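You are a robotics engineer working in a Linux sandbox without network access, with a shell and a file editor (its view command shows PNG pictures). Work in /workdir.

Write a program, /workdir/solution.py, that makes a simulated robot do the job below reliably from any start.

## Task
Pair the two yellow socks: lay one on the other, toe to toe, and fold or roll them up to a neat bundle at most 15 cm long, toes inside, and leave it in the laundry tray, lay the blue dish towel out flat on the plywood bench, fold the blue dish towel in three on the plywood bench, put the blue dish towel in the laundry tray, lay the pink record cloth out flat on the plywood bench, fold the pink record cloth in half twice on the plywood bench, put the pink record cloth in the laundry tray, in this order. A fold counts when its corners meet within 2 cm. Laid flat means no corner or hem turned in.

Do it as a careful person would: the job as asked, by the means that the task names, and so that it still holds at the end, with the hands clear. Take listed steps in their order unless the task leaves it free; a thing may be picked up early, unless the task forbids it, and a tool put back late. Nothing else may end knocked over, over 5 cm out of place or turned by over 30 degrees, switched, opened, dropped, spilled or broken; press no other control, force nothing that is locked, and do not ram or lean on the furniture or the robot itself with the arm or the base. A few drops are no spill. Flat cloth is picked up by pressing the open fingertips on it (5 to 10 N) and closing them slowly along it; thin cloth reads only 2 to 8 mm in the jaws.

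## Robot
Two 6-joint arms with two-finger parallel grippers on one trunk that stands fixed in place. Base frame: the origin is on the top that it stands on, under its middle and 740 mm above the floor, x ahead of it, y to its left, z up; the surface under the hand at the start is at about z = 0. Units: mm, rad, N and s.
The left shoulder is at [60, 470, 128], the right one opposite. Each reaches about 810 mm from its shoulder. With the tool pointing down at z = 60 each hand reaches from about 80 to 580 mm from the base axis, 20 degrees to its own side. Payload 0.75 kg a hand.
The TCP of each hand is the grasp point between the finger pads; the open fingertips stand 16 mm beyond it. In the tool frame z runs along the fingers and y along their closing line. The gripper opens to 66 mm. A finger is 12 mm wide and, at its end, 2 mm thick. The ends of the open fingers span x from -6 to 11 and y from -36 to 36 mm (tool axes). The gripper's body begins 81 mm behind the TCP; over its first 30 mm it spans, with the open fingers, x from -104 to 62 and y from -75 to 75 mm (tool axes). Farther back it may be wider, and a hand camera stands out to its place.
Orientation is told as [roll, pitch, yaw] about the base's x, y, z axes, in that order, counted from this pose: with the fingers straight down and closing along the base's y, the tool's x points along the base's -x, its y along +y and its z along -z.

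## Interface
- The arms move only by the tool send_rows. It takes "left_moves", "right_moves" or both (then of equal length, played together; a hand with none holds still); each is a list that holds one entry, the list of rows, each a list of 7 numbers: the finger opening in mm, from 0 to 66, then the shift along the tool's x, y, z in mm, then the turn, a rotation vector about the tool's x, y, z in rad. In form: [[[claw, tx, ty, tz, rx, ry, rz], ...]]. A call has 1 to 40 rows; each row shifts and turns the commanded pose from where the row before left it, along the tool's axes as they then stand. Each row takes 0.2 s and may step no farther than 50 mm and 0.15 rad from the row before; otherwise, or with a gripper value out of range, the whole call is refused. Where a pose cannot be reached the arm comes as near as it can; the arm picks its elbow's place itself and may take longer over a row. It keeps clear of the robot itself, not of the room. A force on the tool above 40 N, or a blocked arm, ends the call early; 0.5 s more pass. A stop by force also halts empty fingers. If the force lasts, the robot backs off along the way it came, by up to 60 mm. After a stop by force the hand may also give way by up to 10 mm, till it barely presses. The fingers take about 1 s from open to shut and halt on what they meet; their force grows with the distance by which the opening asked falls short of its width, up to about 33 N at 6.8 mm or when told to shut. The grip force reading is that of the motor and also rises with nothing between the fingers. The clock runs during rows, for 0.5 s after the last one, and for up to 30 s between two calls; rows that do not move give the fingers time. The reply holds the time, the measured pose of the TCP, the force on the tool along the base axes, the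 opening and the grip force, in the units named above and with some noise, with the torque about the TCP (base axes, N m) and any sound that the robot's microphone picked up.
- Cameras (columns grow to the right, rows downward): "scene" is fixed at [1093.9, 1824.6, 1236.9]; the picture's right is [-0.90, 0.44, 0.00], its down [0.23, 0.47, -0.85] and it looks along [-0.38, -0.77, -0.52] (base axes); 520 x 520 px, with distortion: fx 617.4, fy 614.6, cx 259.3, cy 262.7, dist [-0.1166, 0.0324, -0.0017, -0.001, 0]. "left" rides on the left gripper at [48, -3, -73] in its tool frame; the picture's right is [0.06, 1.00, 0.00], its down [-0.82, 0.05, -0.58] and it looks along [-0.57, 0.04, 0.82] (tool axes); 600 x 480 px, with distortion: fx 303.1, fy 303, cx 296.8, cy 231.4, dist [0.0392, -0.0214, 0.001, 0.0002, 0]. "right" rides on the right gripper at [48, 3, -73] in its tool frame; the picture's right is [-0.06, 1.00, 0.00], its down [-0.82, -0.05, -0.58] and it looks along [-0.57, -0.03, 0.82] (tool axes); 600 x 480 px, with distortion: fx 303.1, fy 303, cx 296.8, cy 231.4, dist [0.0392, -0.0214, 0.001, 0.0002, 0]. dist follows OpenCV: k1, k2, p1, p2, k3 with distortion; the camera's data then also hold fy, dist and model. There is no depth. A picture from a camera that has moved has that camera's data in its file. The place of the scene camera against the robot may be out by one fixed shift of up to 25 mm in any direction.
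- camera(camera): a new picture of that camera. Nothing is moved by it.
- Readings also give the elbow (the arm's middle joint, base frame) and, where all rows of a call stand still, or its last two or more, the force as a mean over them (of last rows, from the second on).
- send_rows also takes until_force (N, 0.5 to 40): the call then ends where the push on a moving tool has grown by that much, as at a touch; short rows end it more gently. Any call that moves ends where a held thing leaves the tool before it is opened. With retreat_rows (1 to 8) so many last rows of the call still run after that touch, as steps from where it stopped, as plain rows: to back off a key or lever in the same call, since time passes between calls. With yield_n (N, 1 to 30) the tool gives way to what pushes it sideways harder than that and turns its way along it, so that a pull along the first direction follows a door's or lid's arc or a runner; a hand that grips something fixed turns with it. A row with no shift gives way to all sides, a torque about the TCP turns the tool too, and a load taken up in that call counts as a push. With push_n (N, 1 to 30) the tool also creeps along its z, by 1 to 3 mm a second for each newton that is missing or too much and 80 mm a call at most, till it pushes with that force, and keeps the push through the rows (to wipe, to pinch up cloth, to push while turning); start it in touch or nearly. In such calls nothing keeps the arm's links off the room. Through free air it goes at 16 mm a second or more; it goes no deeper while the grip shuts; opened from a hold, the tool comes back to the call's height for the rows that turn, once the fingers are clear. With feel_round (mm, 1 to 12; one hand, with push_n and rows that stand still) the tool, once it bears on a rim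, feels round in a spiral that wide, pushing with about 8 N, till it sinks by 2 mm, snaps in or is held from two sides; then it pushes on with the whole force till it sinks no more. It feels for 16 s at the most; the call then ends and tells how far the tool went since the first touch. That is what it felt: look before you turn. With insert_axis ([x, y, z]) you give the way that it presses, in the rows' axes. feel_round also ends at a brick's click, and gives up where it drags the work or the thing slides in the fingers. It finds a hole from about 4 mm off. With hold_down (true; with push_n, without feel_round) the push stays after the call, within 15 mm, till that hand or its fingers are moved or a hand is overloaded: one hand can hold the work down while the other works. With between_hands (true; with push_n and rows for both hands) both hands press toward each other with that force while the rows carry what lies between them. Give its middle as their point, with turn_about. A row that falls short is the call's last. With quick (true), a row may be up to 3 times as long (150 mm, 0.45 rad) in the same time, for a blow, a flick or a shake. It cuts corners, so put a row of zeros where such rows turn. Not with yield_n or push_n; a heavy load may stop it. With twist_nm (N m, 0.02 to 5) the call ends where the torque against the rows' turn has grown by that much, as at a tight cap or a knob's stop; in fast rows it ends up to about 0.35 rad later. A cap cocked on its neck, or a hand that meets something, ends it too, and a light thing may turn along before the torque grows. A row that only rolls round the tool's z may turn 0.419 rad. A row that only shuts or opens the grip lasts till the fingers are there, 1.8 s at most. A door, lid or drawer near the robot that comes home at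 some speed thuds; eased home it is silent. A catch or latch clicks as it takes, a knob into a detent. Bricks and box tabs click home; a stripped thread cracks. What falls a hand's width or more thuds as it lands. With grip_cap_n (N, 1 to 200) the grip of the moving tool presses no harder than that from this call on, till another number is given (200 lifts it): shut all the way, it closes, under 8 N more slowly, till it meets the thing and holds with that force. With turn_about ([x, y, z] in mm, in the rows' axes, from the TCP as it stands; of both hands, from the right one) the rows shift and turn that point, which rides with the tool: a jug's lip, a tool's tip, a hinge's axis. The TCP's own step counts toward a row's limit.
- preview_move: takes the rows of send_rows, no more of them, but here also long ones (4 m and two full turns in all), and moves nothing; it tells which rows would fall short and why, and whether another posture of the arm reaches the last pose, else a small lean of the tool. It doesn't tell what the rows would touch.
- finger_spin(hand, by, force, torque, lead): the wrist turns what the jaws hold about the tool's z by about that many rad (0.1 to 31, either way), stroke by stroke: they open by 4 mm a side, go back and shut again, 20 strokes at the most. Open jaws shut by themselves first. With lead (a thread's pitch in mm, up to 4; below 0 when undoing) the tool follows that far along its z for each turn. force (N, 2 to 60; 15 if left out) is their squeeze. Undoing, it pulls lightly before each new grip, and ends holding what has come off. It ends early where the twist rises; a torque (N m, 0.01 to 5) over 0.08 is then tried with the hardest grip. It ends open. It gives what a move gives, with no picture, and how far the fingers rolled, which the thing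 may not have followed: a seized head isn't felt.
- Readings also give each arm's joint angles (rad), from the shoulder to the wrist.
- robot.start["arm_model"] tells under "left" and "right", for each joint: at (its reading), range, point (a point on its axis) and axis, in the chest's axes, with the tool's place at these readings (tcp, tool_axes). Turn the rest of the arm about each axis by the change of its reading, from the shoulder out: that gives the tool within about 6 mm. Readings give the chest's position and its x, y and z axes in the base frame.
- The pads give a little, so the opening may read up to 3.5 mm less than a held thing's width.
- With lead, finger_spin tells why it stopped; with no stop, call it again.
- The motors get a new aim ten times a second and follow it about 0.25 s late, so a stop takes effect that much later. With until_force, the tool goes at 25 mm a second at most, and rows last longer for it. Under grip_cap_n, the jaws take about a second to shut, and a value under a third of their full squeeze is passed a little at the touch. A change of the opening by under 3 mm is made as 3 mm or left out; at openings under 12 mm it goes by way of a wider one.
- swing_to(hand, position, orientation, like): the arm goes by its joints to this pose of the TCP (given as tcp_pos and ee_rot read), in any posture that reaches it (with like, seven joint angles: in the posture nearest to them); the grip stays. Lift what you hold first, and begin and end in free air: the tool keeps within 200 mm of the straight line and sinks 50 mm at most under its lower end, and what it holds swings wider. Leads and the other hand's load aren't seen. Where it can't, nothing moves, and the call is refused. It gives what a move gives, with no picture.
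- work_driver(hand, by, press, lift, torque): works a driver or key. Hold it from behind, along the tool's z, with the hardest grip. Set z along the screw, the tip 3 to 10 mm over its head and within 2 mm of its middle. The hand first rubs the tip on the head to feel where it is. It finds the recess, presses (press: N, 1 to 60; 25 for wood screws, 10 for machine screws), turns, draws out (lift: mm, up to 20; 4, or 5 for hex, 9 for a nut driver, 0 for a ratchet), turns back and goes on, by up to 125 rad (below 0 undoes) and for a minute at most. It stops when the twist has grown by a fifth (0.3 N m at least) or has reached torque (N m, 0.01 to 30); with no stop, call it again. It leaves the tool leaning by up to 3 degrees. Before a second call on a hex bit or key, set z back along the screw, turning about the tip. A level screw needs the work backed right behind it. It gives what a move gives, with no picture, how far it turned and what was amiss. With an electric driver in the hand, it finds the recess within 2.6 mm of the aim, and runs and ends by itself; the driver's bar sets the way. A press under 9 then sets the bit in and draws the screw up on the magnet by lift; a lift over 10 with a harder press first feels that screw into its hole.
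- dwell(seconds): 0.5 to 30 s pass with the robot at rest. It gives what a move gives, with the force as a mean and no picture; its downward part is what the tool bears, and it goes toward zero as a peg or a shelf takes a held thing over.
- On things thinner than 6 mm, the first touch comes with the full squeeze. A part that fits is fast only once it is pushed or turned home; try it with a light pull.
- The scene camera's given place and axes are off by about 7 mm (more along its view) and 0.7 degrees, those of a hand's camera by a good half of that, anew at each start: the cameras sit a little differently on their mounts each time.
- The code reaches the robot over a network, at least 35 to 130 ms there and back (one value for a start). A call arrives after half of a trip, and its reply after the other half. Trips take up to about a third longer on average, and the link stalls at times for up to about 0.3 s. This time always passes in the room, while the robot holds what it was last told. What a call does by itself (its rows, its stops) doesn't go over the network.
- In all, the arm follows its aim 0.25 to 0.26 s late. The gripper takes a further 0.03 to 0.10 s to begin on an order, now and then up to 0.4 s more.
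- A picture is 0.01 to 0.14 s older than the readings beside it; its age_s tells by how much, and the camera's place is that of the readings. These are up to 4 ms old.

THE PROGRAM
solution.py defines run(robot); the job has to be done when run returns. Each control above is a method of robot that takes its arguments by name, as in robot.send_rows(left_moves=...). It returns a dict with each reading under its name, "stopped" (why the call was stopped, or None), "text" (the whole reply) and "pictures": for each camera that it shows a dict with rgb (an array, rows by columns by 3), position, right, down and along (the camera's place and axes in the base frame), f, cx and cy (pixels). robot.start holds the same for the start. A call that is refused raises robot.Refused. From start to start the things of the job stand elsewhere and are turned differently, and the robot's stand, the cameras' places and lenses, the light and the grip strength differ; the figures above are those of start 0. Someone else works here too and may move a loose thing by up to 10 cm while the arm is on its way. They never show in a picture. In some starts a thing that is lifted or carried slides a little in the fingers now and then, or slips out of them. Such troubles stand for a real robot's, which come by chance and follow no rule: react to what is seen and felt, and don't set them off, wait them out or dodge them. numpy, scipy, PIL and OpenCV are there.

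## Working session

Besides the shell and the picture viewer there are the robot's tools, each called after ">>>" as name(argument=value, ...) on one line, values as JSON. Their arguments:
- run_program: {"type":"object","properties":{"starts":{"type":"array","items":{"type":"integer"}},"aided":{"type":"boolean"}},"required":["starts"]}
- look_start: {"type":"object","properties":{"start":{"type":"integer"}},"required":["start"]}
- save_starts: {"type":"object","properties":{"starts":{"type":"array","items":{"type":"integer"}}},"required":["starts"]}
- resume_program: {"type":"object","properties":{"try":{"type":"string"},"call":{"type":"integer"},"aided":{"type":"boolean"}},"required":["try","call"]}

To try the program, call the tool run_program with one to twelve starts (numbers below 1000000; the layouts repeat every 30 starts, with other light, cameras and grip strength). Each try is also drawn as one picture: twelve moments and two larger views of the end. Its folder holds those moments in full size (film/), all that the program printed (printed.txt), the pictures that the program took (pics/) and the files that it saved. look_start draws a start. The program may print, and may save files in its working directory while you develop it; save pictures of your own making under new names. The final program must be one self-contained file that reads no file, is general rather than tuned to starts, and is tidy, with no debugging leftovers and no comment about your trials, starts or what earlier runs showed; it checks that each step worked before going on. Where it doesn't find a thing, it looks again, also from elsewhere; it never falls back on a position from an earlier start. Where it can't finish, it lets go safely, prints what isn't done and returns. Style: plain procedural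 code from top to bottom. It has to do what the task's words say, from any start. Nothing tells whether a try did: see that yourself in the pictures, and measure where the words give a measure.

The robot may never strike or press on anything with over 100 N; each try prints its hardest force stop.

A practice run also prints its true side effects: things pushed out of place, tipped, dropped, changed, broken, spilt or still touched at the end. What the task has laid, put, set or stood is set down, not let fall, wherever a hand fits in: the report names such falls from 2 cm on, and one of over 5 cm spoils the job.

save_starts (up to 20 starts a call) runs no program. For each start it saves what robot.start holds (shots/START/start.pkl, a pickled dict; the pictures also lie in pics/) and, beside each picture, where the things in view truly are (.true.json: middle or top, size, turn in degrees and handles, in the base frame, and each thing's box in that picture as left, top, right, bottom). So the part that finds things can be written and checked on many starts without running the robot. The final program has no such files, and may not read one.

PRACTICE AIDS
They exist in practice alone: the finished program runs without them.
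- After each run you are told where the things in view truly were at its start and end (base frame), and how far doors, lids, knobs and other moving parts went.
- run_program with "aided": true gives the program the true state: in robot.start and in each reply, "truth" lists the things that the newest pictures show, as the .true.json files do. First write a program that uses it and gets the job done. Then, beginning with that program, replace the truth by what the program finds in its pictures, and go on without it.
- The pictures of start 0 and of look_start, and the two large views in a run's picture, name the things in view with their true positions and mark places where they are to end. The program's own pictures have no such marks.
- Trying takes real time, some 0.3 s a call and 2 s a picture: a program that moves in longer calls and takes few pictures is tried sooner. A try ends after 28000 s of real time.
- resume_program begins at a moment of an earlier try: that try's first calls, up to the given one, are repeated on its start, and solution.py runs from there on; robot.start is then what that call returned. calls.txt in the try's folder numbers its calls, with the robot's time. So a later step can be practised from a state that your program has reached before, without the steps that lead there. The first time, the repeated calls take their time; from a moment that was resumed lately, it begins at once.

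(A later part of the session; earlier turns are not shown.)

```bash
cd /workdir/dev; cat f_sock.py g_run.py x6.py build.py
```

```text
# ---------------------------------------------------------------- the socks

SOCK_DEPTH, PAIR_DEPTH, SOCK_HEIGHT = 40.0, 46.0, 5.0
NEAR_LANE, FAR_LANE = 175.0, 390.0


def find_socks(pics):
    """The socks, told apart even where they just touch; one patch only where they overlap."""
    found = find('yellow', pics, SOCK_HEIGHT, 2)
    if sum(s['area'] for s in found) < 30000 and len(found) == 1:
        found = find('yellow', survey(), SOCK_HEIGHT, 2)
    whole = found[0]
    room = ndimage.distance_transform_edt(whole['mask']) * CELL
    for waist in range(6, 34, 3) if len(found) == 1 and whole['area'] > 33000 else ():
        labels, count = ndimage.label(room > waist)
        cores = 1 + np.argsort(-np.bincount(labels.ravel())[1:])[:2]
        if count > 1 and (labels == cores[1]).sum() > 30:
            first, second = (ndimage.distance_transform_edt(labels != k) for k in cores)
            return [{**whole, **shape_of(whole['mask'] & part, whole['known'])} for part in (first <= second, first > second)]
    return found


def ends_of(shape):
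    """By hand, the end of a long thing on its side and the way from there into the thing; None for a heap."""
    line, body = shape['line'], GRID[shape['mask']]
    tips = [shape['centre']]
    for turn in range(3):
        tips.append(line[np.linalg.norm(line - tips[-1], axis=1).argmax()])
    if norm(tips[-1] - tips[-2]) < 260:
        return None
    ends = []
    for tip in sorted(tips[-2:], key=lambda p: -p[1]):
        near = body[np.linalg.norm(body - tip, axis=1) < 140]
        inward = unit(near.mean(0) - tip)
        for turn in range(3):
            along = near @ inward - (near @ inward).min()
            first, second = (near[np.abs(along - depth) < 18].mean(0) for depth in (36, 80))
            inward = unit(second - first)
        ends.append((first - (first @ inward - (near @ inward).min()) * inward, inward))
    return dict(zip(HANDS, ends))


def deep_in(end, depth):
    return end[0] + depth * end[1], end[1]


def bend_of(shape):
    """The middle of a flat sock at its heel, and the way in which the heel juts out."""
    ends = ends_of(shape)
    normal = across(unit(ends['left'][0] - ends['right'][0]))
    off = (shape['line'] - ends['left'][0]) @ normal
    heel = np.abs(off).argmax()
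    bulge = normal * np.sign(off[heel])
    return shape['line'][off * np.sign(off[heel]) > abs(off[heel]) - 6].mean(0) - 40 * bulge, bulge


def lies_across(sock):
    """Whether a sock lies stretched out from left to right."""
    ends = ends_of(sock)
    return bool(ends) and ends['left'][0][1] - ends['right'][0][1] > 265 and 18000 < sock['area'] < 34000


def is_flat(sock, slack=0.0):
    """Whether a sock lies stretched out from left to right, with no twist in it."""
    if not lies_across(sock) or sock['area'] < 23500 - 500 * slack:
        return False
    room = ndimage.distance_transform_edt(sock['mask']) * CELL
    labels = ndimage.label(room > 25 - slack)[0]
    cores = [set(labels[np.linalg.norm(GRID - deep_in(end, 55)[0], axis=-1) < 25]) - {0} for end in ends_of(sock).values()]
    return bool(cores[0] & cores[1])


def ribbing(pic, end):
    """How clearly a picture shows lengthwise ribs, about 8 mm apart, near the end of a sock."""
    steps = np.arange(-32, 32) * 0.8
    along, over = np.meshgrid(*[np.fft.fftfreq(64, 0.8)] * 2, indexing='ij')
    ribs = (np.abs(np.hypot(along, over) - 0.125) < 0.03) & (np.abs(along) < 0.7 * np.abs(over))
    peaks = []
    for depth in (18, 32):
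        flat = end[0] + (depth + steps[:, None, None]) * end[1] + steps[None, :, None] * across(end[1])
        u, v = project(pic, np.dstack([flat, np.full((64, 64), SOCK_HEIGHT)]))
        rgb = cv2.remap(pic['rgb'].astype(np.float32), u, v, cv2.INTER_LINEAR) + 2
        grey = np.log(rgb[..., :2].sum(-1))
        inside = ndimage.binary_erosion(likeness(cv2.GaussianBlur(rgb, (0, 0), 2), pic['hand'], 'yellow') > 0, iterations=3)
        fine = np.clip(grey - cv2.GaussianBlur(grey, (0, 0), 3), -0.05, 0.05) * inside
        peaks.append(np.abs(np.fft.fft2(fine * np.outer(np.hanning(64), np.hanning(64))))[ribs].max())
    return max(peaks)


def toe_hand(sock):
    """The hand on whose side the toe lies: the other end shows the ribs of the cuff."""
    ends = ends_of(sock)
    views = stances({h: deep_in(end, 25) for h, end in ends.items()}, dict.fromkeys(HANDS, 0.0))
    ribs = {pic['hand']: ribbing(pic, ends[pic['hand']]) for pic in look({h: backed(p, 150) for h, p in views.items()})}
    t = min(D['truth']['yellow sock'], key=lambda t: norm(xy(t['centre']) - sock['centre']))  #DEV
    log('RES ribs', {h: round(float(v), 1) for h, v in ribs.items()}, 'true toe', min(HANDS, key=lambda h: norm(ends[h][0] - xy(t['own_corners'][0]))))  #DEV
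    return min(ribs, key=ribs.get)


def cuff_of(sock):
    """The end of a sock that shows the ribs of the cuff, however it lies; None if none does."""
    if ends_of(sock):
        return ends_of(sock)[other(toe_hand(sock))]
    pic, line = look_at(sock['centre'])[0], sock['line']
    ends = np.array([(line[i], across(unit(line[(i + 8) % len(line)] - line[i - 8]))) for i in range(0, len(line), 5)])
    ribs = ndimage.uniform_filter1d([ribbing(pic, end) for end in ends], 5, mode='wrap')
    at, inward = ndimage.uniform_filter1d(ends, 5, axis=0, mode='wrap')[ribs.argmax()]
    log('RES cuff', at, inward, ribs.max().round(1), np.median(ribs).round(1))  #DEV
    return (at, unit(inward)) if ribs.max() > 8.5 else None


def move_sock(sock, goals, bulge, z):
    """Lifts a sock by both ends and lays them on the goals, turning it over if its heel should jut the other way."""
    ends = ends_of(sock)
    over = np.pi * np.sign(bulge[0]) * (bend_of(sock)[1] @ bulge < 0)
    turns = {h: wrap(angle_of(goals[h][1]) - angle_of(ends[h][1])) - SIDE[h] * over for h in HANDS}
    grips = {h: off_rim(deep_in(ends[h], SOCK_DEPTH), 58) for h in HANDS}
    if None in grips.values():
        trail_sock(sock, FAR_LANE, 'left')
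        return False
    if not take(sock, grips, turns, 58, top=15):
        return False
    depths = {h: norm(grips[h][0] - ends[h][0]) for h in HANDS}
    places = {h: moved_to(h, deep_in(goals[h], depths[h])[0], z, turns[h]) for h in HANDS}

    def stage(off, height):
        return {h: raised(shifted(p, off * bulge), z + height) for h, p in places.items()}
    legs = [{**stage(off, height), 'speed': 150} for off, height in ((85, 100), (50, 55), (8, 16))]
    if not set_down(hoist(stage(100, 140)) + [{'rows': 2}] + legs, places, 34):
        return False
    stroke({h: deep_in(goals[h], depths[h] + 15) for h in HANDS}, z)
    return True


def trail_sock(sock, lane, side, shun=None):
    """Draws a sock out along a lane toward a hand's side: by its cuff, or by a tip away from the places to shun."""
    cuff = cuff_of(sock) if shun is None else None
    grip = cuff and off_rim(deep_in(cuff, SOCK_DEPTH))
    if not grip or min(effort(h, grip) for h in HANDS) == np.inf:
        grip = best_tip(sock, HANDS, shun or ())[1]
    hand = 'left' if effort('left', grip) < 2 else handier(grip)
    goal = vec(lane, SIDE[side] * (min(215, tray_edge() - 40) if hand == side else 145))
    trail(sock, hand, grip, goal, vec(0, 385 * SIDE[side]), 315)
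    return goal


def gap_between(a, b):
    """How far each cell of the second patch lies from the first."""
    return ndimage.distance_transform_edt(~a['mask'])[b['mask']] * CELL


def stack_socks(pics):
    """Lays one sock flat in the middle of the bench and the other on it, toe to toe; returns the pair and its toe side."""
    toe, last, slack = None, vec(0, 0), 0.0
    for attempt in range(24):
        socks = sorted(find_socks(pics), key=lambda s: (is_flat(s, slack) and s['centre'][0] > NEAR_LANE + 60, s['centre'][0]))
        base, second = socks[-1], socks[0]
        shun = [last] if attempt % 4 == 3 else None
        note(f"socks {[(int(s['area']), is_flat(s, slack), s['centre'].round(0).tolist()) for s in socks]} toe {toe}", 'sock')  #DEV
        if len(socks) == 1:
            lane = FAR_LANE if base['line'][:, 0].min() < NEAR_LANE + 30 else NEAR_LANE
            toe, last = None, trail_sock(base, lane, 'left', [last])
        elif not is_flat(base, slack):
            toe, last, slack = None, trail_sock(base, FAR_LANE, 'left', shun), slack + 2
        else:
            toe = toe or toe_hand(base)
            ends, (bend, bulge) = ends_of(base), bend_of(base)
            middle = (ends['left'][0] + ends['right'][0]) / 2
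            turn = wrap(np.pi / 2 - angle_of(ends['left'][0] - ends['right'][0]))
            goal = vec(FAR_LANE - 40 * np.sign(bulge[0]), min(40 * SIDE[toe], tray_edge() - 225))
            if norm(goal - middle) + 100 * abs(turn) > (60 if gap_between(base, second).min() > 30 else 25):
                goals = {h: (goal + turned(at - middle, turn), turned(inward, turn)) for h, (at, inward) in ends.items()}
                toe = toe if move_sock(base, goals, turned(bulge, turn), 8) else None
            elif not lies_across(second) or toe_hand(second) != toe:
                last = trail_sock(second, NEAR_LANE, other(toe), shun)
            elif move_sock(second, ends, bulge, 12):
                pair = find('yellow', overview(), 8.0)[0]
                note(f"paired {pair['area']} {base['area']} {(gap_between(base, pair) > 22).sum() * 4}", 'sock')  #DEV
                if lies_on(pair, base):
                    return pair, toe
                toe = None
        pics = overview(60)
    raise GiveUp('the socks do not lie on each other')


def lies_on(pair, base):
    """Whether two socks together cover little more than the lower one did."""
    return ends_of(pair) is not None and (gap_between(base, pair) > 22).sum() * CELL ** 2 < 600


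def fold_socks(pair, toe):
    """Folds the feet onto the legs and the cuffs over the feet; returns the bundle, or what came of it."""
    for attempt in range(4):
        ends = ends_of(pair)
        if not ends:
            break
        grip, cuff = deep_in(ends[toe], PAIR_DEPTH), ends[other(toe)][0]
        leg = unit(cuff - bend_of(pair)[0])
        turn = wrap(angle_of(leg) - angle_of(grip[1]))
        if take(pair, {toe: grip}, {toe: turn}, 64, 15, 4.0):
            flip({toe: moved_to(toe, cuff - (PAIR_DEPTH + 40) * leg, 20, turn)}, 40)
        pair = find('yellow', overview(), 14.0)[0]
        note(f"foot folded {size_of(pair)}", 'sock')  #DEV
    for attempt in range(4):
        width, length = size_of(pair)
        if not (width < 125 and 175 < length < 255):
            break
        grip, behind = end_grip(pair, -leg, PAIR_DEPTH)
        hand = other(toe)
        if take(pair, {hand: grip}, {hand: 0.0}, 64, 25, 4.0):
            goal = grip[0] + (behind - PAIR_DEPTH + 18) * grip[1]
            if flip({hand: moved_to(hand, goal, 28)}, 40):
                stroke({hand: (goal - 18 * grip[1], -grip[1])}, 30)
        pair = find('yellow', overview(), 22.0)[0]
        note(f"bundle {size_of(pair)}", 'sock')  #DEV
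    return pair


def is_bundle(shape):
    width, length = size_of(shape)
    return width < 122 and length < 140 and np.linalg.norm(shape['line'][:, None] - shape['line'], axis=-1).max() < 152


def pair_socks(pics):
    """Makes a bundle of the socks and puts it in the tray; begins anew where a step comes out badly."""
    for attempt in range(TUNE['tries']):
        pair, toe = stack_socks(pics)
        bundle = fold_socks(pair, toe)
        if is_bundle(bundle):
            bundle = put_in_tray(bundle, 85, 88, 15.0, 50)
            note(f"in tray {size_of(bundle)} {beyond_rim(bundle['line'], S['tray']).max():.0f}", 'sock')  #DEV
            if is_bundle(bundle) and lies_in_tray(bundle):
                return
        pics = survey()
    raise GiveUp('the socks do not stay in a bundle')


# ---------------------------------------------------------------- the job

def run(robot):
    to_do = ['the socks, paired, in the tray', 'the dish towel, folded, in the tray', 'the record cloth, folded, in the tray']
    begin(robot)
    try:
        pics = survey()
        calibrate(pics)
        learn_bench(pics)
        find_tray(pics)
        heap = find(TOWEL['colour'], pics, 12.0)[0]['centre']
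        park(RECORD_CLOTH, pics)
        pair_socks(overview(60))
        to_do.pop(0)
        for cloth, place in ((TOWEL, heap), (RECORD_CLOTH, PARKING)):
            fold_away(cloth, look_at(place))
            to_do.pop(0)
    except (GiveUp, robot.Refused) as reason:
        print('Stopped: %s. Not done: %s.' % (reason, '; '.join(to_do)))
        put_down(HANDS)
    move({h: raised(S['aim'][h], 260) for h in HANDS}, {h: rest(h) for h in HANDS})
def main(robot):
    s, pics = setup(robot); D['cap'] = 545
    layouts = (11, 20, 23, 24, 3, 8, 16, 27, 6, 14, 10, 19); k = layouts.index(s) if s in layouts else 0
    TUNE.update(one=ONE((k // 2 + k // 6) % 2), two=TWO[k % 6:] + TWO[:k % 6], depth=(46, 38)[k % 2], force=(10, 16)[k // 3 % 2]); log('RES', s, TUNE)
    order = 'pb' if k < 8 else 'bp'
    if order[0] != 'p': park(RECORD_CLOTH, pics)
    clear_socks()
    D['peek'] = 0
    for k in order:
        try:
            fold_away(TOWEL if k == 'b' else RECORD_CLOTH, look_at(xy(truth('blue' if k == 'b' else 'pink')['centre'])))
            log('RES done', k, S['last']['time_s'])
        except GiveUp as e:
            log('RES gaveup', k, e); put_down(HANDS); overview()
            t = truth('blue' if k == 'b' else 'pink')
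            if beyond_rim(xy(t['centre']), S['tray']) > -60: dump('left', xy(t['centre']), in_tray(85, -20))
import sys,pickle,numpy as np,glob,os,json,base64,re,cv2
parts=[a for a in sys.argv[1:] if '=' not in a]
if len(parts)==1: parts='a_arm b_cam d_see c_hand e_cloth f_sock z_dev x_common'.split()+parts
opt=dict(a.split('=',1) for a in sys.argv[1:] if '=' in a)
src=''.join(open(f'/workdir/dev/{p}.py').read() for p in parts)
src+='\nREF='+open('/workdir/dev/ref.json').read()+'\n'
if 'state' in opt:
    st={}
    for key in opt['state'].split(','):
        run,v=key.split(':'); f=sorted(glob.glob(f'/workdir/runs/{run}/v*.pkl'))[int(v)-1 if int(v)>0 else int(v)]
        d=pickle.load(open(f,'rb')); n=d['n']+d.get('n0',0)
        t=[float(l.split()[1]) for l in open(f'/workdir/runs/{run}/calls.txt') if l.split()[0]==str(n)]
        st[key]=(base64.b64encode(pickle.dumps((d['S'],d['truth'],n,[]))),np.r_[d['S']['sent']['left'][0],d['S']['sent']['right'][0]].round().tolist(),t[0]); print(key,'resume at call',n,t)
    src+='STATE='+repr(st)+'\n'
if 'tune' in opt: src+='TUNE.update('+opt['tune']+')\n'
open('/workdir/solution.py','w').write(src)
```

```bash
cd /workdir/dev; sed -n 108,200p c_hand.py; cat z_dev.py x_common.py
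```

```text
# ---------------------------------------------------------------- where and how to stand on a cloth

# A grip is the place where one fingertip stands on the cloth, and the way from the cloth's edge to that place.
DEPTH, INSET, PIN, RIM_GAP = 35.0, 16.0, 26.0, 24.0


def stance(hand, xy, yaw, lean=(0, 0), facing=0.0):
    """A pose on the bench, in reach, with the closing line level and as nearly square to `yaw` as can be.

    Of the two ways round it takes the one nearer to `facing`, and of `lean` the part that keeps the line level.
    """
    out = bearing(hand, xy)
    xy = S['shoulder'][hand][:2] + np.clip(distance(hand, xy), 150, REACH) * heading(out)
    spare = 18 * heading(out)
    for share in np.linspace(1, 0, 11):
        ahead = out + share * wrap(2 * (yaw - out)) / 2
        way, behind = heading(ahead), out + wrap(ahead + np.pi - out)
        turn = behind if np.cos(ahead - facing) < 0 and abs(behind - out) < 2.6 else ahead
        found = within_reach(hand, pose(xy + spare, 0, turn, way * (way @ lean)), way, 1 - 0.25 * share - way @ lean)
        if found is not None:
            break
    else:
        found = pose(xy + spare, 0, out)
    return raised(shifted(found, -spare), TRAY_FLOOR * (beyond_rim(xy, S['tray']) < 0))


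def lean_for(gap):
    """How far two hands lean toward each other, so that their bodies stay clear at this distance."""
    return float(np.clip(0.18 + (215 - gap) / 190, 0.18, 0.7))


def stances(grips, turns=None):
    """The poses for grips, such that the hands can go on to turn by so much."""
    poses = {}
    for hand, (at, inward) in grips.items():
        span = grips.get(other(hand), grips[hand])[0] - at
        facing = (bearing(hand, at) - SIDE[hand] - turns[hand]) / 2 if turns else S['aim'][hand][3]
        poses[hand] = stance(hand, at, angle_of(inward) + np.pi / 2, lean_for(norm(span)) * unit(span), facing)
    return poses


def clears_rim(grip, opening=OPEN):
    gaps = beyond_rim(grip[0] - np.outer([0, opening], grip[1]), S['tray'])
    return gaps.min() > RIM_GAP or gaps.max() < -RIM_GAP


def off_rim(grip, opening=OPEN):
    """The grip, moved deeper into the cloth where a finger would meet the tray's rim; None if that is no help."""
    deeper = [(grip[0] + more * grip[1], grip[1]) for more in range(0, 50, 4)]
    return next((g for g in deeper if clears_rim(g, opening)), None)


def effort(hand, grip):
    """How awkward a grip is for a hand: nought in easy reach, infinite out of reach."""
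    at, inward = grip
    if distance(hand, at) > REACH or not clears_rim(grip, 56):
        return np.inf
    p = stance(hand, at, angle_of(inward) + np.pi / 2)
    cramped = max(0, 220 - distance(hand, at)) / 30 + max(0, 150 - at[0]) / 15
    return norm(p[4:]) + 5 * abs(heading(p[3]) @ inward) + cramped


def handier(grip):
    return min(HANDS, key=lambda h: (effort(h, grip) + distance(h, grip[0]) / 1000, distance(h, grip[0])))


def moved_to(hand, xy, z, turn=0.0):
    """A hand's present pose, moved to a place and turned as far as its wrist allows."""
    out = bearing(hand, xy)
    return pose(xy, z, out + np.clip(S['aim'][hand][3] + turn - out, -2.7, 2.7))


# ---------------------------------------------------------------- pinching and stroking

def holds(hand):
    return S['grip'][hand] == 0 and S['last'][hand + '_opening'] > 0.4


def press(targets, above, force=7):
    """Sets the fingertips down on their places with a light force; returns False if they met something higher."""
    move({**{h: raised(p, above + S['floor'][h]) for h, p in targets.items()}, 'speed': 300})
    aims = {h: shifted(p, (p - where(h))[:2] - 3 * heading(bearing(h, p))) for h, p in targets.items()}
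    depth = {h: S['floor'][h] + targets[h][2] - 2.5 - force / 2 for h in targets}
    for attempt in range(6):
        move({**{h: raised(aims[h], depth[h]) for h in targets}, 'speed': 100}, {'rows': 1})
        light = [h for h in targets if S['last'][h + '_contact_force'][2] < force]
        if not light:
            break
        for h in light:
            depth[h] -= 4
    heights = {h: where(h)[2] - p[2] for h, p in targets.items()}
    if max(heights.values()) > 27:

import time, pickle
np.set_printoptions(precision=2, suppress=True, linewidth=200)
D = dict(n=0, t=time.time(), f=open('log.txt', 'w'), pics=[], truth={})
def log(*a):
    print(*a, file=D['f'], flush=True)
KNOWN=('time_s','left_','right_','chest','left joints','right joints')
def trace_move(hands, sent, n):
    r = S['last']; D['n'] += 1
    log(f"[{D['n']}] rows={n} t={r['time_s']} real={time.time()-D['t']:.0f} {r['stopped'] or ''}", *[l for l in r['text'].split('\n') if not l.startswith(KNOWN)],
        *[f"| {h[0]} {where(h)[:3].round(0)} {where(h)[3:]} lag{(read_pose(h)[0]-sent[h][0]).round(0)} Fz={r[h+'_contact_force'][2]} op={r[h+'_opening']}/{r[h+'_gripper_force']}" for h in hands])
    keep_truth(r)
    if r['time_s'] > D.get('cap', 1e9): raise SystemError('time cap')
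def keep_truth(r):
    for t in r.get('truth') or []:
        D['truth'].setdefault(t['name'], [])
    seen = {}
    for t in r.get('truth') or []: seen.setdefault(t['name'], []).append(t)
    D['truth'].update(seen)
def trace_snap(hand, r):
    D['n'] += 1; keep_truth(r); log(f"[{D['n']}] cam {hand}")
def truth(name, k=0):
    return [v for n, v in D['truth'].items() if name in n][0][k]
def tlog(name):
    for n, v in D['truth'].items():
        if name in n:
            for t in v: log('    TRUE', n, 'c', t['centre'], 'own', t['own_corners'], 'open', t['lies_open'], 'top', t['top_z'])
def keep(tag, pics):
    D['pics'].append(1)
    with open(f"v{len(D['pics']):03d}_{tag}.pkl", 'wb') as f:
        pickle.dump(dict(pics=[dict({k: v for k, v in p.items() if isinstance(k, str)}, rgb=cv2.imencode('.png', p['rgb'])[1]) for p in pics], truth=dict(D['truth']), n=D['n'], n0=D.get('n0', 0),
                     S={k: v for k, v in S.items() if k not in ('robot', 'last', 'free')}), f)

import traceback
TWO = [(65, 66, 20, 1, 0.02), (35, 52, 12, 1, 0), (65, 60, 20, 0, 0), (35, 60, 20, 0, 0), (20, 52, 12, 0, 0), (50, 66, 27, 1, 0)]
def ONE(drag, op=44, f=14): return [(20, op, f, drag, 0), (26, op, f + 4, drag, 0.03), (30, op, f + 4, drag, -0.03)]
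TUNE = dict(depth=46, pile=2.0, force=10, one=ONE(0), two=TWO, tries=1)
RNG = np.random.default_rng(int(time.time() * 1000) % 100000)
def probe(tag, grips, top):
    if top or not grips or not D['truth']: return
    snap(list(grips)[0]); allc = np.array([c for n, v in D['truth'].items() if 'cloth' in n or 'towel' in n for t in v for c in t['own_corners']])
    out = []
    for h, (at, inward) in grips.items():
        d = allc[:, :2] - at; near = np.argsort(np.linalg.norm(d + 50 * inward, axis=1))[:2]
        out.append(h[0] + ' ' + ' '.join(f"({-d[k] @ inward:.0f},{d[k] @ across(inward):.0f},{allc[k, 2]:.0f})" for k in near if norm(d[k] + 50 * inward) < 70))
    log('RES probe', tag, *out)
def run(robot):
    try: main(robot)
    except Exception: log(traceback.format_exc()); log('RES crashed', traceback.format_exc().split('\n')[-2]); print('crashed, see log')
    log('RES end wall', time.strftime('%H:%M:%S'))
def setup(robot):
    begin(robot); keep_truth(robot.start)
    pics = survey(); calibrate(pics); learn_bench(pics); keep('survey', pics); find_tray(pics)
    return int(np.argmin([norm(vec(*c) - xy(truth('laundry')['centre'])) for c in REF])), pics
def corners(name): return np.array(truth(name)['own_corners'])
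def xy(t): return vec(*t[:2])
def state(h): return f"{S['last'][h+'_opening']}/{S['last'][h+'_gripper_force']}"
def note(tag, name):
    log('RES', tag, 'view', len(D['pics']), 't', S['last']['time_s'], *[f"{np.array(t['own_corners']).astype(int).tolist()} open {t['lies_open']} top {t['top_z']} size {t.get('size')}" for n, v in D['truth'].items() if name in n for t in v])
def judge(tag, shape):
    box = box_of(shape, vec(1, 0)); c = box.reshape(4, 2)
    off = [(xy(p) - min(c, key=lambda q: norm(q - xy(p)))).round(0).astype(int).tolist() for p in corners(shape['colour'])]
    note(f"{tag} sides {np.array(sides_of(box)).round(0).tolist()} off {off}", shape['colour'])
def dump(h, p, goal, z=50):
    T = stance(h, p, bearing(h, p)); travel({h: raised(T, 110)}); sweep_up({h: T}, {h: vec(0, 0)}, 60, 40, 0, 7)
    carry({h: pose(p, 260, S['aim'][h][3]), 'speed': 400}, {h: pose(goal, 300, 0), 'speed': 400}, {h: pose(goal, z, 0), 'speed': 300}); let_go([h], 60)
def clear_socks():
    for t in list(D['truth']['yellow sock']):
        p = (xy(t['neck']) + xy(t['own_corners'][1])) / 2 if t['lies_open'] > 0.9 else xy(t['centre']); dump('left', p, in_tray(85, 90))
def restore(robot):
    import base64
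    key = min(STATE, key=lambda k: norm(STATE[k][1] - vec(*robot.start['left_tcp_pos'], *robot.start['right_tcp_pos'])) + abs(STATE[k][2] - robot.start['time_s']))
    old, D['truth'], D['n0'], pics = pickle.loads(base64.b64decode(STATE[key][0])); log('RES restored', key, 'wall', time.strftime('%H:%M:%S'))
    for p in pics: p['rgb'] = cv2.imdecode(p['rgb'], 1)
    S.clear(); S.update(old); S.update(robot=robot, last=robot.start)
    f = np.full((480, 600), 255, np.uint8)
    for o in FINGER_OUTLINES: cv2.fillPoly(f, [np.array(o)], 0)
    S['free'] = dict(left=f, right=f); return key, pics
def peek(tag, hands=HANDS):
    for h in hands:
        D['k'] = D.get('k', 0) + 1
        im = np.ascontiguousarray(snap(h)['rgb'][60:330, 130:460, ::-1])
        cv2.putText(im, f"{tag} {h[0]} {state(h)} z{where(h)[2]:.0f}", (3, 14), 0, 0.5, (0, 0, 255), 1); cv2.imwrite(f"p{D['k']:03d}.png", im)
```

```bash
cd /workdir/dev; sed -n '/folding a cloth/,$p' old4/e_cloth.py; cat seq.py fl.py mos.py; ls /workdir/runs | awk -F_ '{print $1}' | uniq -c
```

```text
# ---------------------------------------------------------------- folding a cloth and putting it away

def end_holds(shape, box, end, depth):
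    """By hand, a grip at one end of a box: both hands at the corners of a wide end, else the left in its middle."""
    box = box if end == 0 else box[::-1]
    if sides_of(box)[1].mean() > 200:
        return dict(zip(HANDS, sorted(hem_grips(shape, box), key=lambda grip: -grip[0][1])))
    inward = unit((box[1] - box[0]).sum(0))
    return {'left': (box[0].mean(0) + depth * inward, inward)}


def fold(shape, way, share):
    """Folds one end of a cloth along `way`, so that its corners land at that share of its length; returns it anew.

    Each hand first sights the other end itself, so that the errors of its arm drop out.
    """
    depth, opening, tilt = (DEPTH, 52, 0.0) if way[0] else (PILE_DEPTH, OPEN, 0.035)
    for attempt in range(4):
        box = box_of(shape, way)
        grips, ends = (end_holds(shape, box, end, depth) for end in (0, 1))
        sides = (box[1] - box[0])[np.argsort(-box[0, :, 1])]
        spans = dict(zip(HANDS, sides)) if len(grips) == 2 else {'left': sides.mean(0)}
        there = sight(boxed(shape, box), stances(ends, dict.fromkeys(ends, 0.0)), ends)
        here = there and take(boxed(shape, box), grips, dict.fromkeys(grips, 0.0), opening, 0, tilt)
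        note(f"fold {way} {box.reshape(4, 2).round(0).tolist()} here {here} there {there}", shape['colour'])  #DEV
        if here:
            places = {h: raised(shifted(S['aim'][h], share * (spans[h] + there[h] - here[h]) - 2 * depth * grips[h][1]), 10)
                      for h in grips}
            if flip({h: leaning_back(h, p, grips[h][1]) for h, p in places.items()}):
                stroke({h: (p[:2] - PIN * grips[h][1], -grips[h][1]) for h, p in places.items()}, 0, 2)
            return find(shape['colour'], overview(shape['centre'][1]), 5.0)[0]
        shape = find(shape['colour'], overview(shape['centre'][1]), shape['height'])[0]
    return shape


def has_size(shape, size):
    """Whether a folded cloth has the size and the square outline that it has when its corners meet."""
    miss = size_of(shape) - np.sort(size)
    judge(f"size {size_of(shape)} fill {shape['area'] / size_of(shape).prod():.2f}", shape)  #DEV
    return -24 < miss.min() and miss.max() < 28 and shape['area'] > 0.8 * size_of(shape).prod()


def fold_away(cloth, pics):
    """Lays a cloth out flat, folds it and puts it in the tray; begins anew where a step comes out badly."""
    shape = find(cloth['colour'], pics, 8.0)[0]
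    for attempt in range(4):
        shape, held = flatten(cloth, shape)
        if cloth is TOWEL: k = RNG.choice([1, -1]); held *= k; log('RES order', k)  #DEV
        for sense, share, size in cloth['folds']:
            shape = fold(shape, vec(held * sense, 0) if sense else vec(0, -1), share)
            if not has_size(shape, size):
                break
        else:
            shape = put_in_tray(shape, vec(0, -1), *cloth['place'])
            if has_size(shape, size) and lies_in_tray(shape):
                return
    raise GiveUp('the %s does not stay folded' % cloth['name'])


def park(cloth, pics):
    """Moves a heap to the far right, out of the way of the other things."""
    for attempt in range(4):
        shape = find(cloth['colour'], pics, 12.0)[0]
        if shape['line'][:, 1].max() < -285:
            break
        grip = min(middle_grips(shape), key=lambda g: effort('right', g) + abs(g[1][0]))
        if take(shape, {'right': grip}, {'right': 0.0}, 60, top=50):
            place = moved_to('right', PARKING, 30)
            set_down(hoist({'right': raised(place, 230)}) + [{'right': raised(place, 50)}], {'right': place}, 60)
        pics = look_at(PARKING) + look_at(shape['centre'])
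import re,glob,sys,numpy as np
for d in sorted(glob.glob('/workdir/runs/%s_start*'%sys.argv[1]),key=lambda d:int(d.split('start')[1])):
    out=[]
    for l in open(d+'/log.txt'):
        w=l.split()
        if l.startswith('RES flatten'): out.append('%s(v%s)'%(w[4],w[6]))
        elif l.startswith('RES flat?'): out.append('{'+l[10:].split(']]')[0].replace('.0','').replace('[','').replace(']','').replace(' ','')+' '+l.split(']]')[1].split()[0]+'}')
        elif l.startswith('RES stretch'): out.append('s%s>%s'%(w[2],w[3]))
        elif l.startswith('RES lay'): out.append('<%s %s>'%(w[2],w[3]))
        elif l.startswith('RES trail'): out.append('<trail>')
        elif l.startswith('RES fold'): out.append('FOLD')
        elif l.startswith('RES size'): out.append('size'+l[9:].split(' sides')[0].replace(' ','_'))
        elif l.startswith('RES socks'): out.append('socks(v%s)'%re.search(r'view (\d+)',l).group(1))
        elif l.startswith('RES pinch') and '-> 0.0' in l: out.append('MISS')
        elif l.startswith('RES') and w[1] in 'lost doubted high travel unreachable paired foot bundle in done gaveup'.split(): out.append(w[1].upper()+(' '+w[3] if w[1]=='done' else ''))
        elif 'stopped in' in l and 'force on the tool' in l: out.append('FORCE')
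    print(d.split('_')[-1],' '.join(out),'\n')
"""fold results: fl.py RUN [pink|blue]"""
import re,glob,sys,numpy as np,ast
want=sys.argv[2] if len(sys.argv)>2 else None
for d in sorted(glob.glob('/workdir/runs/%s_start*'%sys.argv[1]),key=lambda d:int(d.split('start')[1])):
    if len(sys.argv)>3 and d.split('start')[1] not in sys.argv[3].split(','): continue
    L=[l for l in open(d+'/log.txt') if l.startswith('RES')]; print('==',d.split('_')[-1]); prev=None; tr=''; col=None
    for i,l in enumerate(L):
        w=l.split()
        if w[1]=='try': tr=' '.join(w[2:])
        if w[1]=='flatten':
            col='blue' if '"blue"' in l else col
        if w[1] in ('fold','size','laid','hang','scooped','in','bundle','shut','undone','ridge'):
            m=re.search(r'view (\d+) t (\S+) (\[\[.*?\]\]) open (\S+) top (\S+)',l)
            if not m: print('  ',l[:100]); continue
            c=np.array(ast.literal_eval(m.group(3))); p=re.findall(r'F=(\S+) -> (\S+)',' '.join(L[i-1:i]))
            sp=max(np.linalg.norm((a-b)[:2]) for a in c for b in c)
            if w[1]=='fold' and float(m.group(4))>0.7: col='blue' if sp>420 else 'pink'
            if w[1] in('bundle',): col='sock'
            if want and col!=want: continue
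            head=l[4:].split(' view')[0]; head=re.sub(r'array|\.0|\s+(?=\s)','',head); show=str(c.tolist()).replace(' ','')
            if w[1]=='fold': head='fold '+re.sub(r"[^-0-9 ]","",head.split('here')[1]); prev=c; p=[]
            if w[1]=='size': head=head.split(' sides')[0]; p=[]
            if w[1]=='ridge': continue
            if w[1] in('shut','undone'):
                show='d'+str((c-prev)[:,:2].tolist()).replace(' ','')
                head=w[1]+(' ['+tr+'] '+' '.join(f'{a}>{c_} {b}' for a,b,c_ in re.findall(r"F=(\S+) (\S+) F2=([-\d.]+)",l)) if w[1]=='shut' else ''); p=[]
            print('  ',head[:80],' '.join('/'.join(x) for x in p),'v'+m.group(1),show,'top',m.group(5)[:-2],('spread %.0f'%sp if sp<100 else ''))
"""mos.py RUN_DIR name lo hi [scale] [step]: top-view mosaics of the saved looks with the true corners"""
import sys,glob; sys.path.insert(0,'/workdir/dev')
from off import *
G=parts('a_arm','b_cam','d_see'); free(G)
def one(f,name,k,box):
    d=load(G,f); m=mosaic(G,d['pics']); m=np.clip(255*(m/255.)**0.75,0,255).astype(np.uint8)
    m=cv2.resize(m,None,fx=k,fy=k,interpolation=cv2.INTER_CUBIC)
    for n,v in d['truth'].items():
        if name in n:
            for t in v:
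                for i,c in enumerate(t.get('own_corners',[])):
                    cv2.circle(m,tuple(px(G,c,k).tolist()),3,(255,0,0),1); cv2.putText(m,str(i),tuple((px(G,c,k)+[4,-3]).tolist()),0,0.4,(255,0,0),1)
    a,b=px(G,box[:2],k),px(G,box[2:],k); m=np.ascontiguousarray(m[a[1]:b[1],a[0]:b[0]])
    cv2.putText(m,f.split('/')[-2][4:]+' '+f.split('/')[-1][:4],(3,14),0,0.5,(0,255,0),1); return m
if __name__=='__main__':
    name=sys.argv[1]; k=float(sys.argv[2]); box=[60,-330,700,330]; ims=[]
    for a in sys.argv[3:]:
        if a.startswith('box='): box=[float(v) for v in a[4:].split(',')]; continue
        run,sel=a.split(':'); fs=sorted(glob.glob(f'/workdir/runs/{run}/v*.pkl'))
        idx=[]
        for s in sel.split(','):
            if '-' in s[1:]: lo,hi=s.split('-'); idx+=list(range(int(lo),min(int(hi),len(fs))+1))
            else: idx.append(int(s) if int(s)>0 else len(fs)+1+int(s))
        ims+=[one(fs[i-1],name,k,box) for i in idx]
    tile(ims,min(len(ims),max(1,1900//ims[0].shape[1])))
      1 003
      1 004
      1 005
      6 006
      6 007
      6 008
     12 009
     12 010
      1 011
      1 012
     12 013
      1 014
      1 015
      1 016
     12 017
      1 018
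      1 019
      1 020
      1 021
     12 022
     12 023
      1 024
      1 025
     12 026
     12 027
```

```bash
cd /workdir/dev; python3 seq.py 027 | cut -c1-900; python3 mos.py blue 0.95 box=100,-260,680,260 027_start109:21,25,29,32,35,40,45,47,51,56 027_start104:45,49,53,55,59 027_start106:46,50,55
```

```text
start93 0.31(v3) <trail> 0.47(v6) <away 222> 0.46(v10) <away 222> 0.96(v14) {269,234,266,254 36.9} 0.96(v17) {263,239,261,259 34.7} <away 234> 1.02(v21) {263,259,264,263 30.7} 1.02(v24) {262,255,261,266 22.9} <away 227> 1.04(v28) {258,261,268,267 19.0} 1.04(v31) {258,259,265,270 7.0} FOLD MISS size[132.12_273.4_]_fill_0.98 FOLD size[139.79_216.97]_fill_0.74 GAVEUP 0.22(v40) <trail> 0.45(v43) FORCE s312>365 <away 345> 0.52(v46) s438>472 <away 452> 0.60(v49) TRAVEL 0.60(v52) FORCE s207>250 <away 230> 0.74(v56) FORCE s334>342 <away 334> 0.93(v60) {277,269,394,365 29.3} <away 244> 1.01(v65) {404,406,281,274 10.7} 

start96 0.21(v13) <trail> 0.46(v16) FORCE s157>224 <away 204> 0.78(v21) <away 358> 1.01(v25) {276,272,413,402 18.1} <away 242> 1.02(v30) {406,410,278,272 8.8} FOLD size[139.82_292.17]_fill_0.94 size[138.4__281.04]_fill_0.98 DONE 254.6 0.23(v46) <trail> 0.44(v50) <away 223> 0.42(v53) MISS s194>320 <away 300> 0.36(v56) <trail> 0.27(v60) <trail> 0.34(v63) <trail> 0.34(v66) <trail> 0.35(v69) <trail> 0.53(v73) FORCE s194>220 <away 200> 0.98(v77) {254,254,259,253 11.6} 

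start98 0.26(v3) <trail> 0.45(v6) <toward 232> 0.52(v9) <toward 215> 0.37(v13) <trail> MISS 0.57(v17) <away 229> 0.71(v21) <away 220> 1.01(v24) {261,255,262,257 12.1} 1.01(v26) {257,258,262,259 5.5} FOLD size[134.66_269.73]_fill_0.96 FOLD size[141.48_219.9_]_fill_0.71 GAVEUP 0.24(v36) <trail> 0.53(v39) FORCE s183>259 <away 239> 0.72(v44) <away 233> 1.02(v49) {406,414,278,271 11.7} 1.02(v53) {404,412,278,270 8.0} FOLD size[141.07_279.74]_fill_0.99 size[140.5_276.8]_fill_0.97 DONE 488.8 

start100 0.23(v12) <trail> 0.41(v15) <away 388> 0.49(v19) s336>442 <away 422> 0.72(v23) <toward 361> 0.75(v27) FORCE s344>373 <away 353> 0.69(v30) <trail> 0.38(v33) <trail> MISS 0.34(v37) <trail> 0.41(v41) FORCE s192>202 <toward 192> 0.88(v44) {397,420,259,225 43.6} <away 236> 0.94(v49) {394,389,274,260 14.9} 0.98(v52) {409,408,264,268 19.6} <away 240> 0.97(v57) {404,408,272,262 17.7} 0.98(v61) {404,412,271,262 15.7} FOLD size[142.98_269.78]_fill_0.97 size[140.75_289.43]_fill_0.93 DONE 495.7 0.22(v74) <trail> 0.32(v77) <trail> 

start101 0.29(v7) <trail> 0.42(v10) <away 218> 0.79(v14) <away 226> 1.00(v18) {255,262,262,263 15.5} 1.03(v21) {265,257,268,261 11.7} FOLD size[132.91_272.68]_fill_0.97 FOLD size[114.52_204.__]_fill_0.79 GAVEUP 0.21(v31) <trail> 0.47(v34) FORCE s324>369 <away 349> 0.48(v37) <away 236> 1.00(v42) {405,402,276,273 18.2} 1.02(v46) {413,407,274,278 11.1} FOLD size[156.13_279.42]_fill_0.95 size[155.22_284.53]_fill_0.91 DONE 437.3 

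start104 0.21(v9) <trail> 0.42(v13) s426>460 <away 440> 0.56(v16) FORCE <away 233> 0.52(v20) <away 240> 0.45(v24) <toward 241> 0.43(v28) <trail> 0.41(v31) DOUBTED 0.42(v34) <trail> 0.42(v37) s415>449 <away 429> 0.62(v40) <away 239> 0.99(v45) {403,410,269,273 13.6} 1.02(v49) {412,412,276,276 16.6} <away 248> 0.92(v53) {367,378,277,269 27.3} 0.93(v55) {356,397,282,264 38.3} <toward 241> 0.81(v59) 

start106 0.32(v3) <trail> 0.33(v6) <trail> 0.43(v9) s292>326 <away 306> 0.57(v12) <away 221> 0.87(v16) {243,218,286,229 53.0} <away 226> 0.98(v20) {255,257,256,258 10.3} FOLD size[131.09_267.06]_fill_0.97 FOLD size[142.84_153.41]_fill_0.84 size[149.87_156.97]_fill_0.82 DONE 281.6 0.23(v35) <trail> 0.46(v38) FORCE s323>365 <away 345> 0.46(v41) <away 233> 0.88(v46) {358,375,279,244 36.2} 0.90(v50) {383,363,273,262 31.2} <away 242> 0.94(v55) {390,382,270,267 12.3} FOLD size[161.64_295.34]_fill_0.90 size[160.56_287.1_]_fill_0.92 GAVEUP 

start109 0.22(v8) <trail> 0.42(v11) MISS FORCE s315>363 <toward 343> 0.93(v16) {280,233,390,419 43.2} <toward 376> 1.03(v21) {271,276,406,419 8.6} MISS <away 241> 0.91(v25) {349,376,279,276 45.4} <away 244> 0.93(v29) {347,390,283,277 47.4} <toward 244> 0.91(v32) {377,350,277,280 43.7} 0.90(v35) {357,373,261,286 37.2} <away 238> 0.90(v40) {348,366,284,267 45.6} <away 246> 0.93(v45) {358,383,284,273 35.7} 0.94(v47) {347,397,281,281 46.7} <away 243> 0.90(v51) {346,377,276,278 48.1} <away 243> 1.03(v56) {410,408,284,274 9.6} FOLD size[139.39_286.27]_fill_0.95 size[147.66_288.47]_fill_0.91 DONE 491.9 0.25(v73) <trail> 0.44(v77) <away 222> 

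start110 0.28(v3) <trail> 0.68(v7) s316>350 <away 330> 0.51(v10) FORCE s196>227 <away 207> 0.50(v13) TRAVEL 0.50(v16) <trail> 0.39(v20) s307>341 <away 321> 0.55(v23) <away 226> 0.49(v26) s300>334 <away 314> 0.48(v29) MISS MISS FORCE s193>222 <away 202> 0.80(v33) MISS MISS FORCE s184>223 <away 203> 0.82(v36) <away 232> 0.86(v40) {219,227,258,253 32.3} 0.88(v43) {236,215,257,265 36.1} <away 227> 0.90(v47) {237,225,262,253 25.9} 0.89(v50) {237,218,262,257 33.3} <away 230> 0.97(v54) {251,261,263,249 23.2} 1.01(v57) {251,262,263,264 18.6} FOLD 

start113 0.26(v3) <trail> 0.43(v7) FORCE s197>219 <away 199> 0.52(v11) FORCE s191>239 <away 219> 0.91(v15) {251,219,265,256 37.4} 0.91(v18) {257,220,263,257 36.3} <toward 227> 1.02(v22) {258,261,263,264 30.2} 1.03(v25) {260,262,263,264 16.4} FOLD size[133.06_269.7_]_fill_0.98 FOLD size[155.41_176.08]_fill_0.77 GAVEUP 0.21(v35) <trail> 0.31(v39) <trail> 0.36(v42) <trail> 0.38(v45) <trail> 0.56(v49) <toward 358> 0.83(v54) FORCE s212>225 <away 212> 0.73(v59) <away 371> 0.77(v62) <trail> 0.38(v65) <trail> 

start114 0.30(v3) <trail> MISS 0.46(v6) s330>364 <away 344> 0.50(v9) <away 223> 0.51(v12) s324>358 <away 338> 0.49(v15) FORCE s191>230 <away 210> 1.01(v18) {252,256,267,260 12.3} 1.01(v21) {249,258,266,262 9.2} FOLD size[130.84_275.43]_fill_0.98 FOLD size[145.95_149.86]_fill_0.88 FORCE size[144._152.]_fill_0.90 DONE 291.0 0.23(v36) <trail> 0.46(v39) FORCE s341>365 <toward 345> 0.95(v43) {234,291,377,421 52.7} <away 244> 1.01(v48) {401,410,276,276 18.1} 1.02(v52) {404,407,275,279 11.3} FOLD size[141.42_280.53]_fill_0.98 size[142.41_281.06]_fill_0.96 DONE 456.1 

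start117 0.37(v3) <trail> 0.35(v6) <trail> 0.39(v9) <toward 218> 0.85(v13) <toward 227> 1.04(v17) {263,261,261,268 9.6} FOLD size[133.12_273.72]_fill_0.98 FOLD size[131.13_188.56]_fill_0.82 GAVEUP 0.19(v26) <trail> 0.55(v30) s439>473 <away 453> 0.59(v33) TRAVEL <away 238> 0.54(v37) FORCE s294>325 <away 305> 0.86(v41) {260,274,354,364 39.6} <away 244> 1.02(v46) {407,409,279,275 10.3} FOLD size[166.06_275.28]_fill_0.92 size[153.69_319.95]_fill_0.79 GAVEUP 
```

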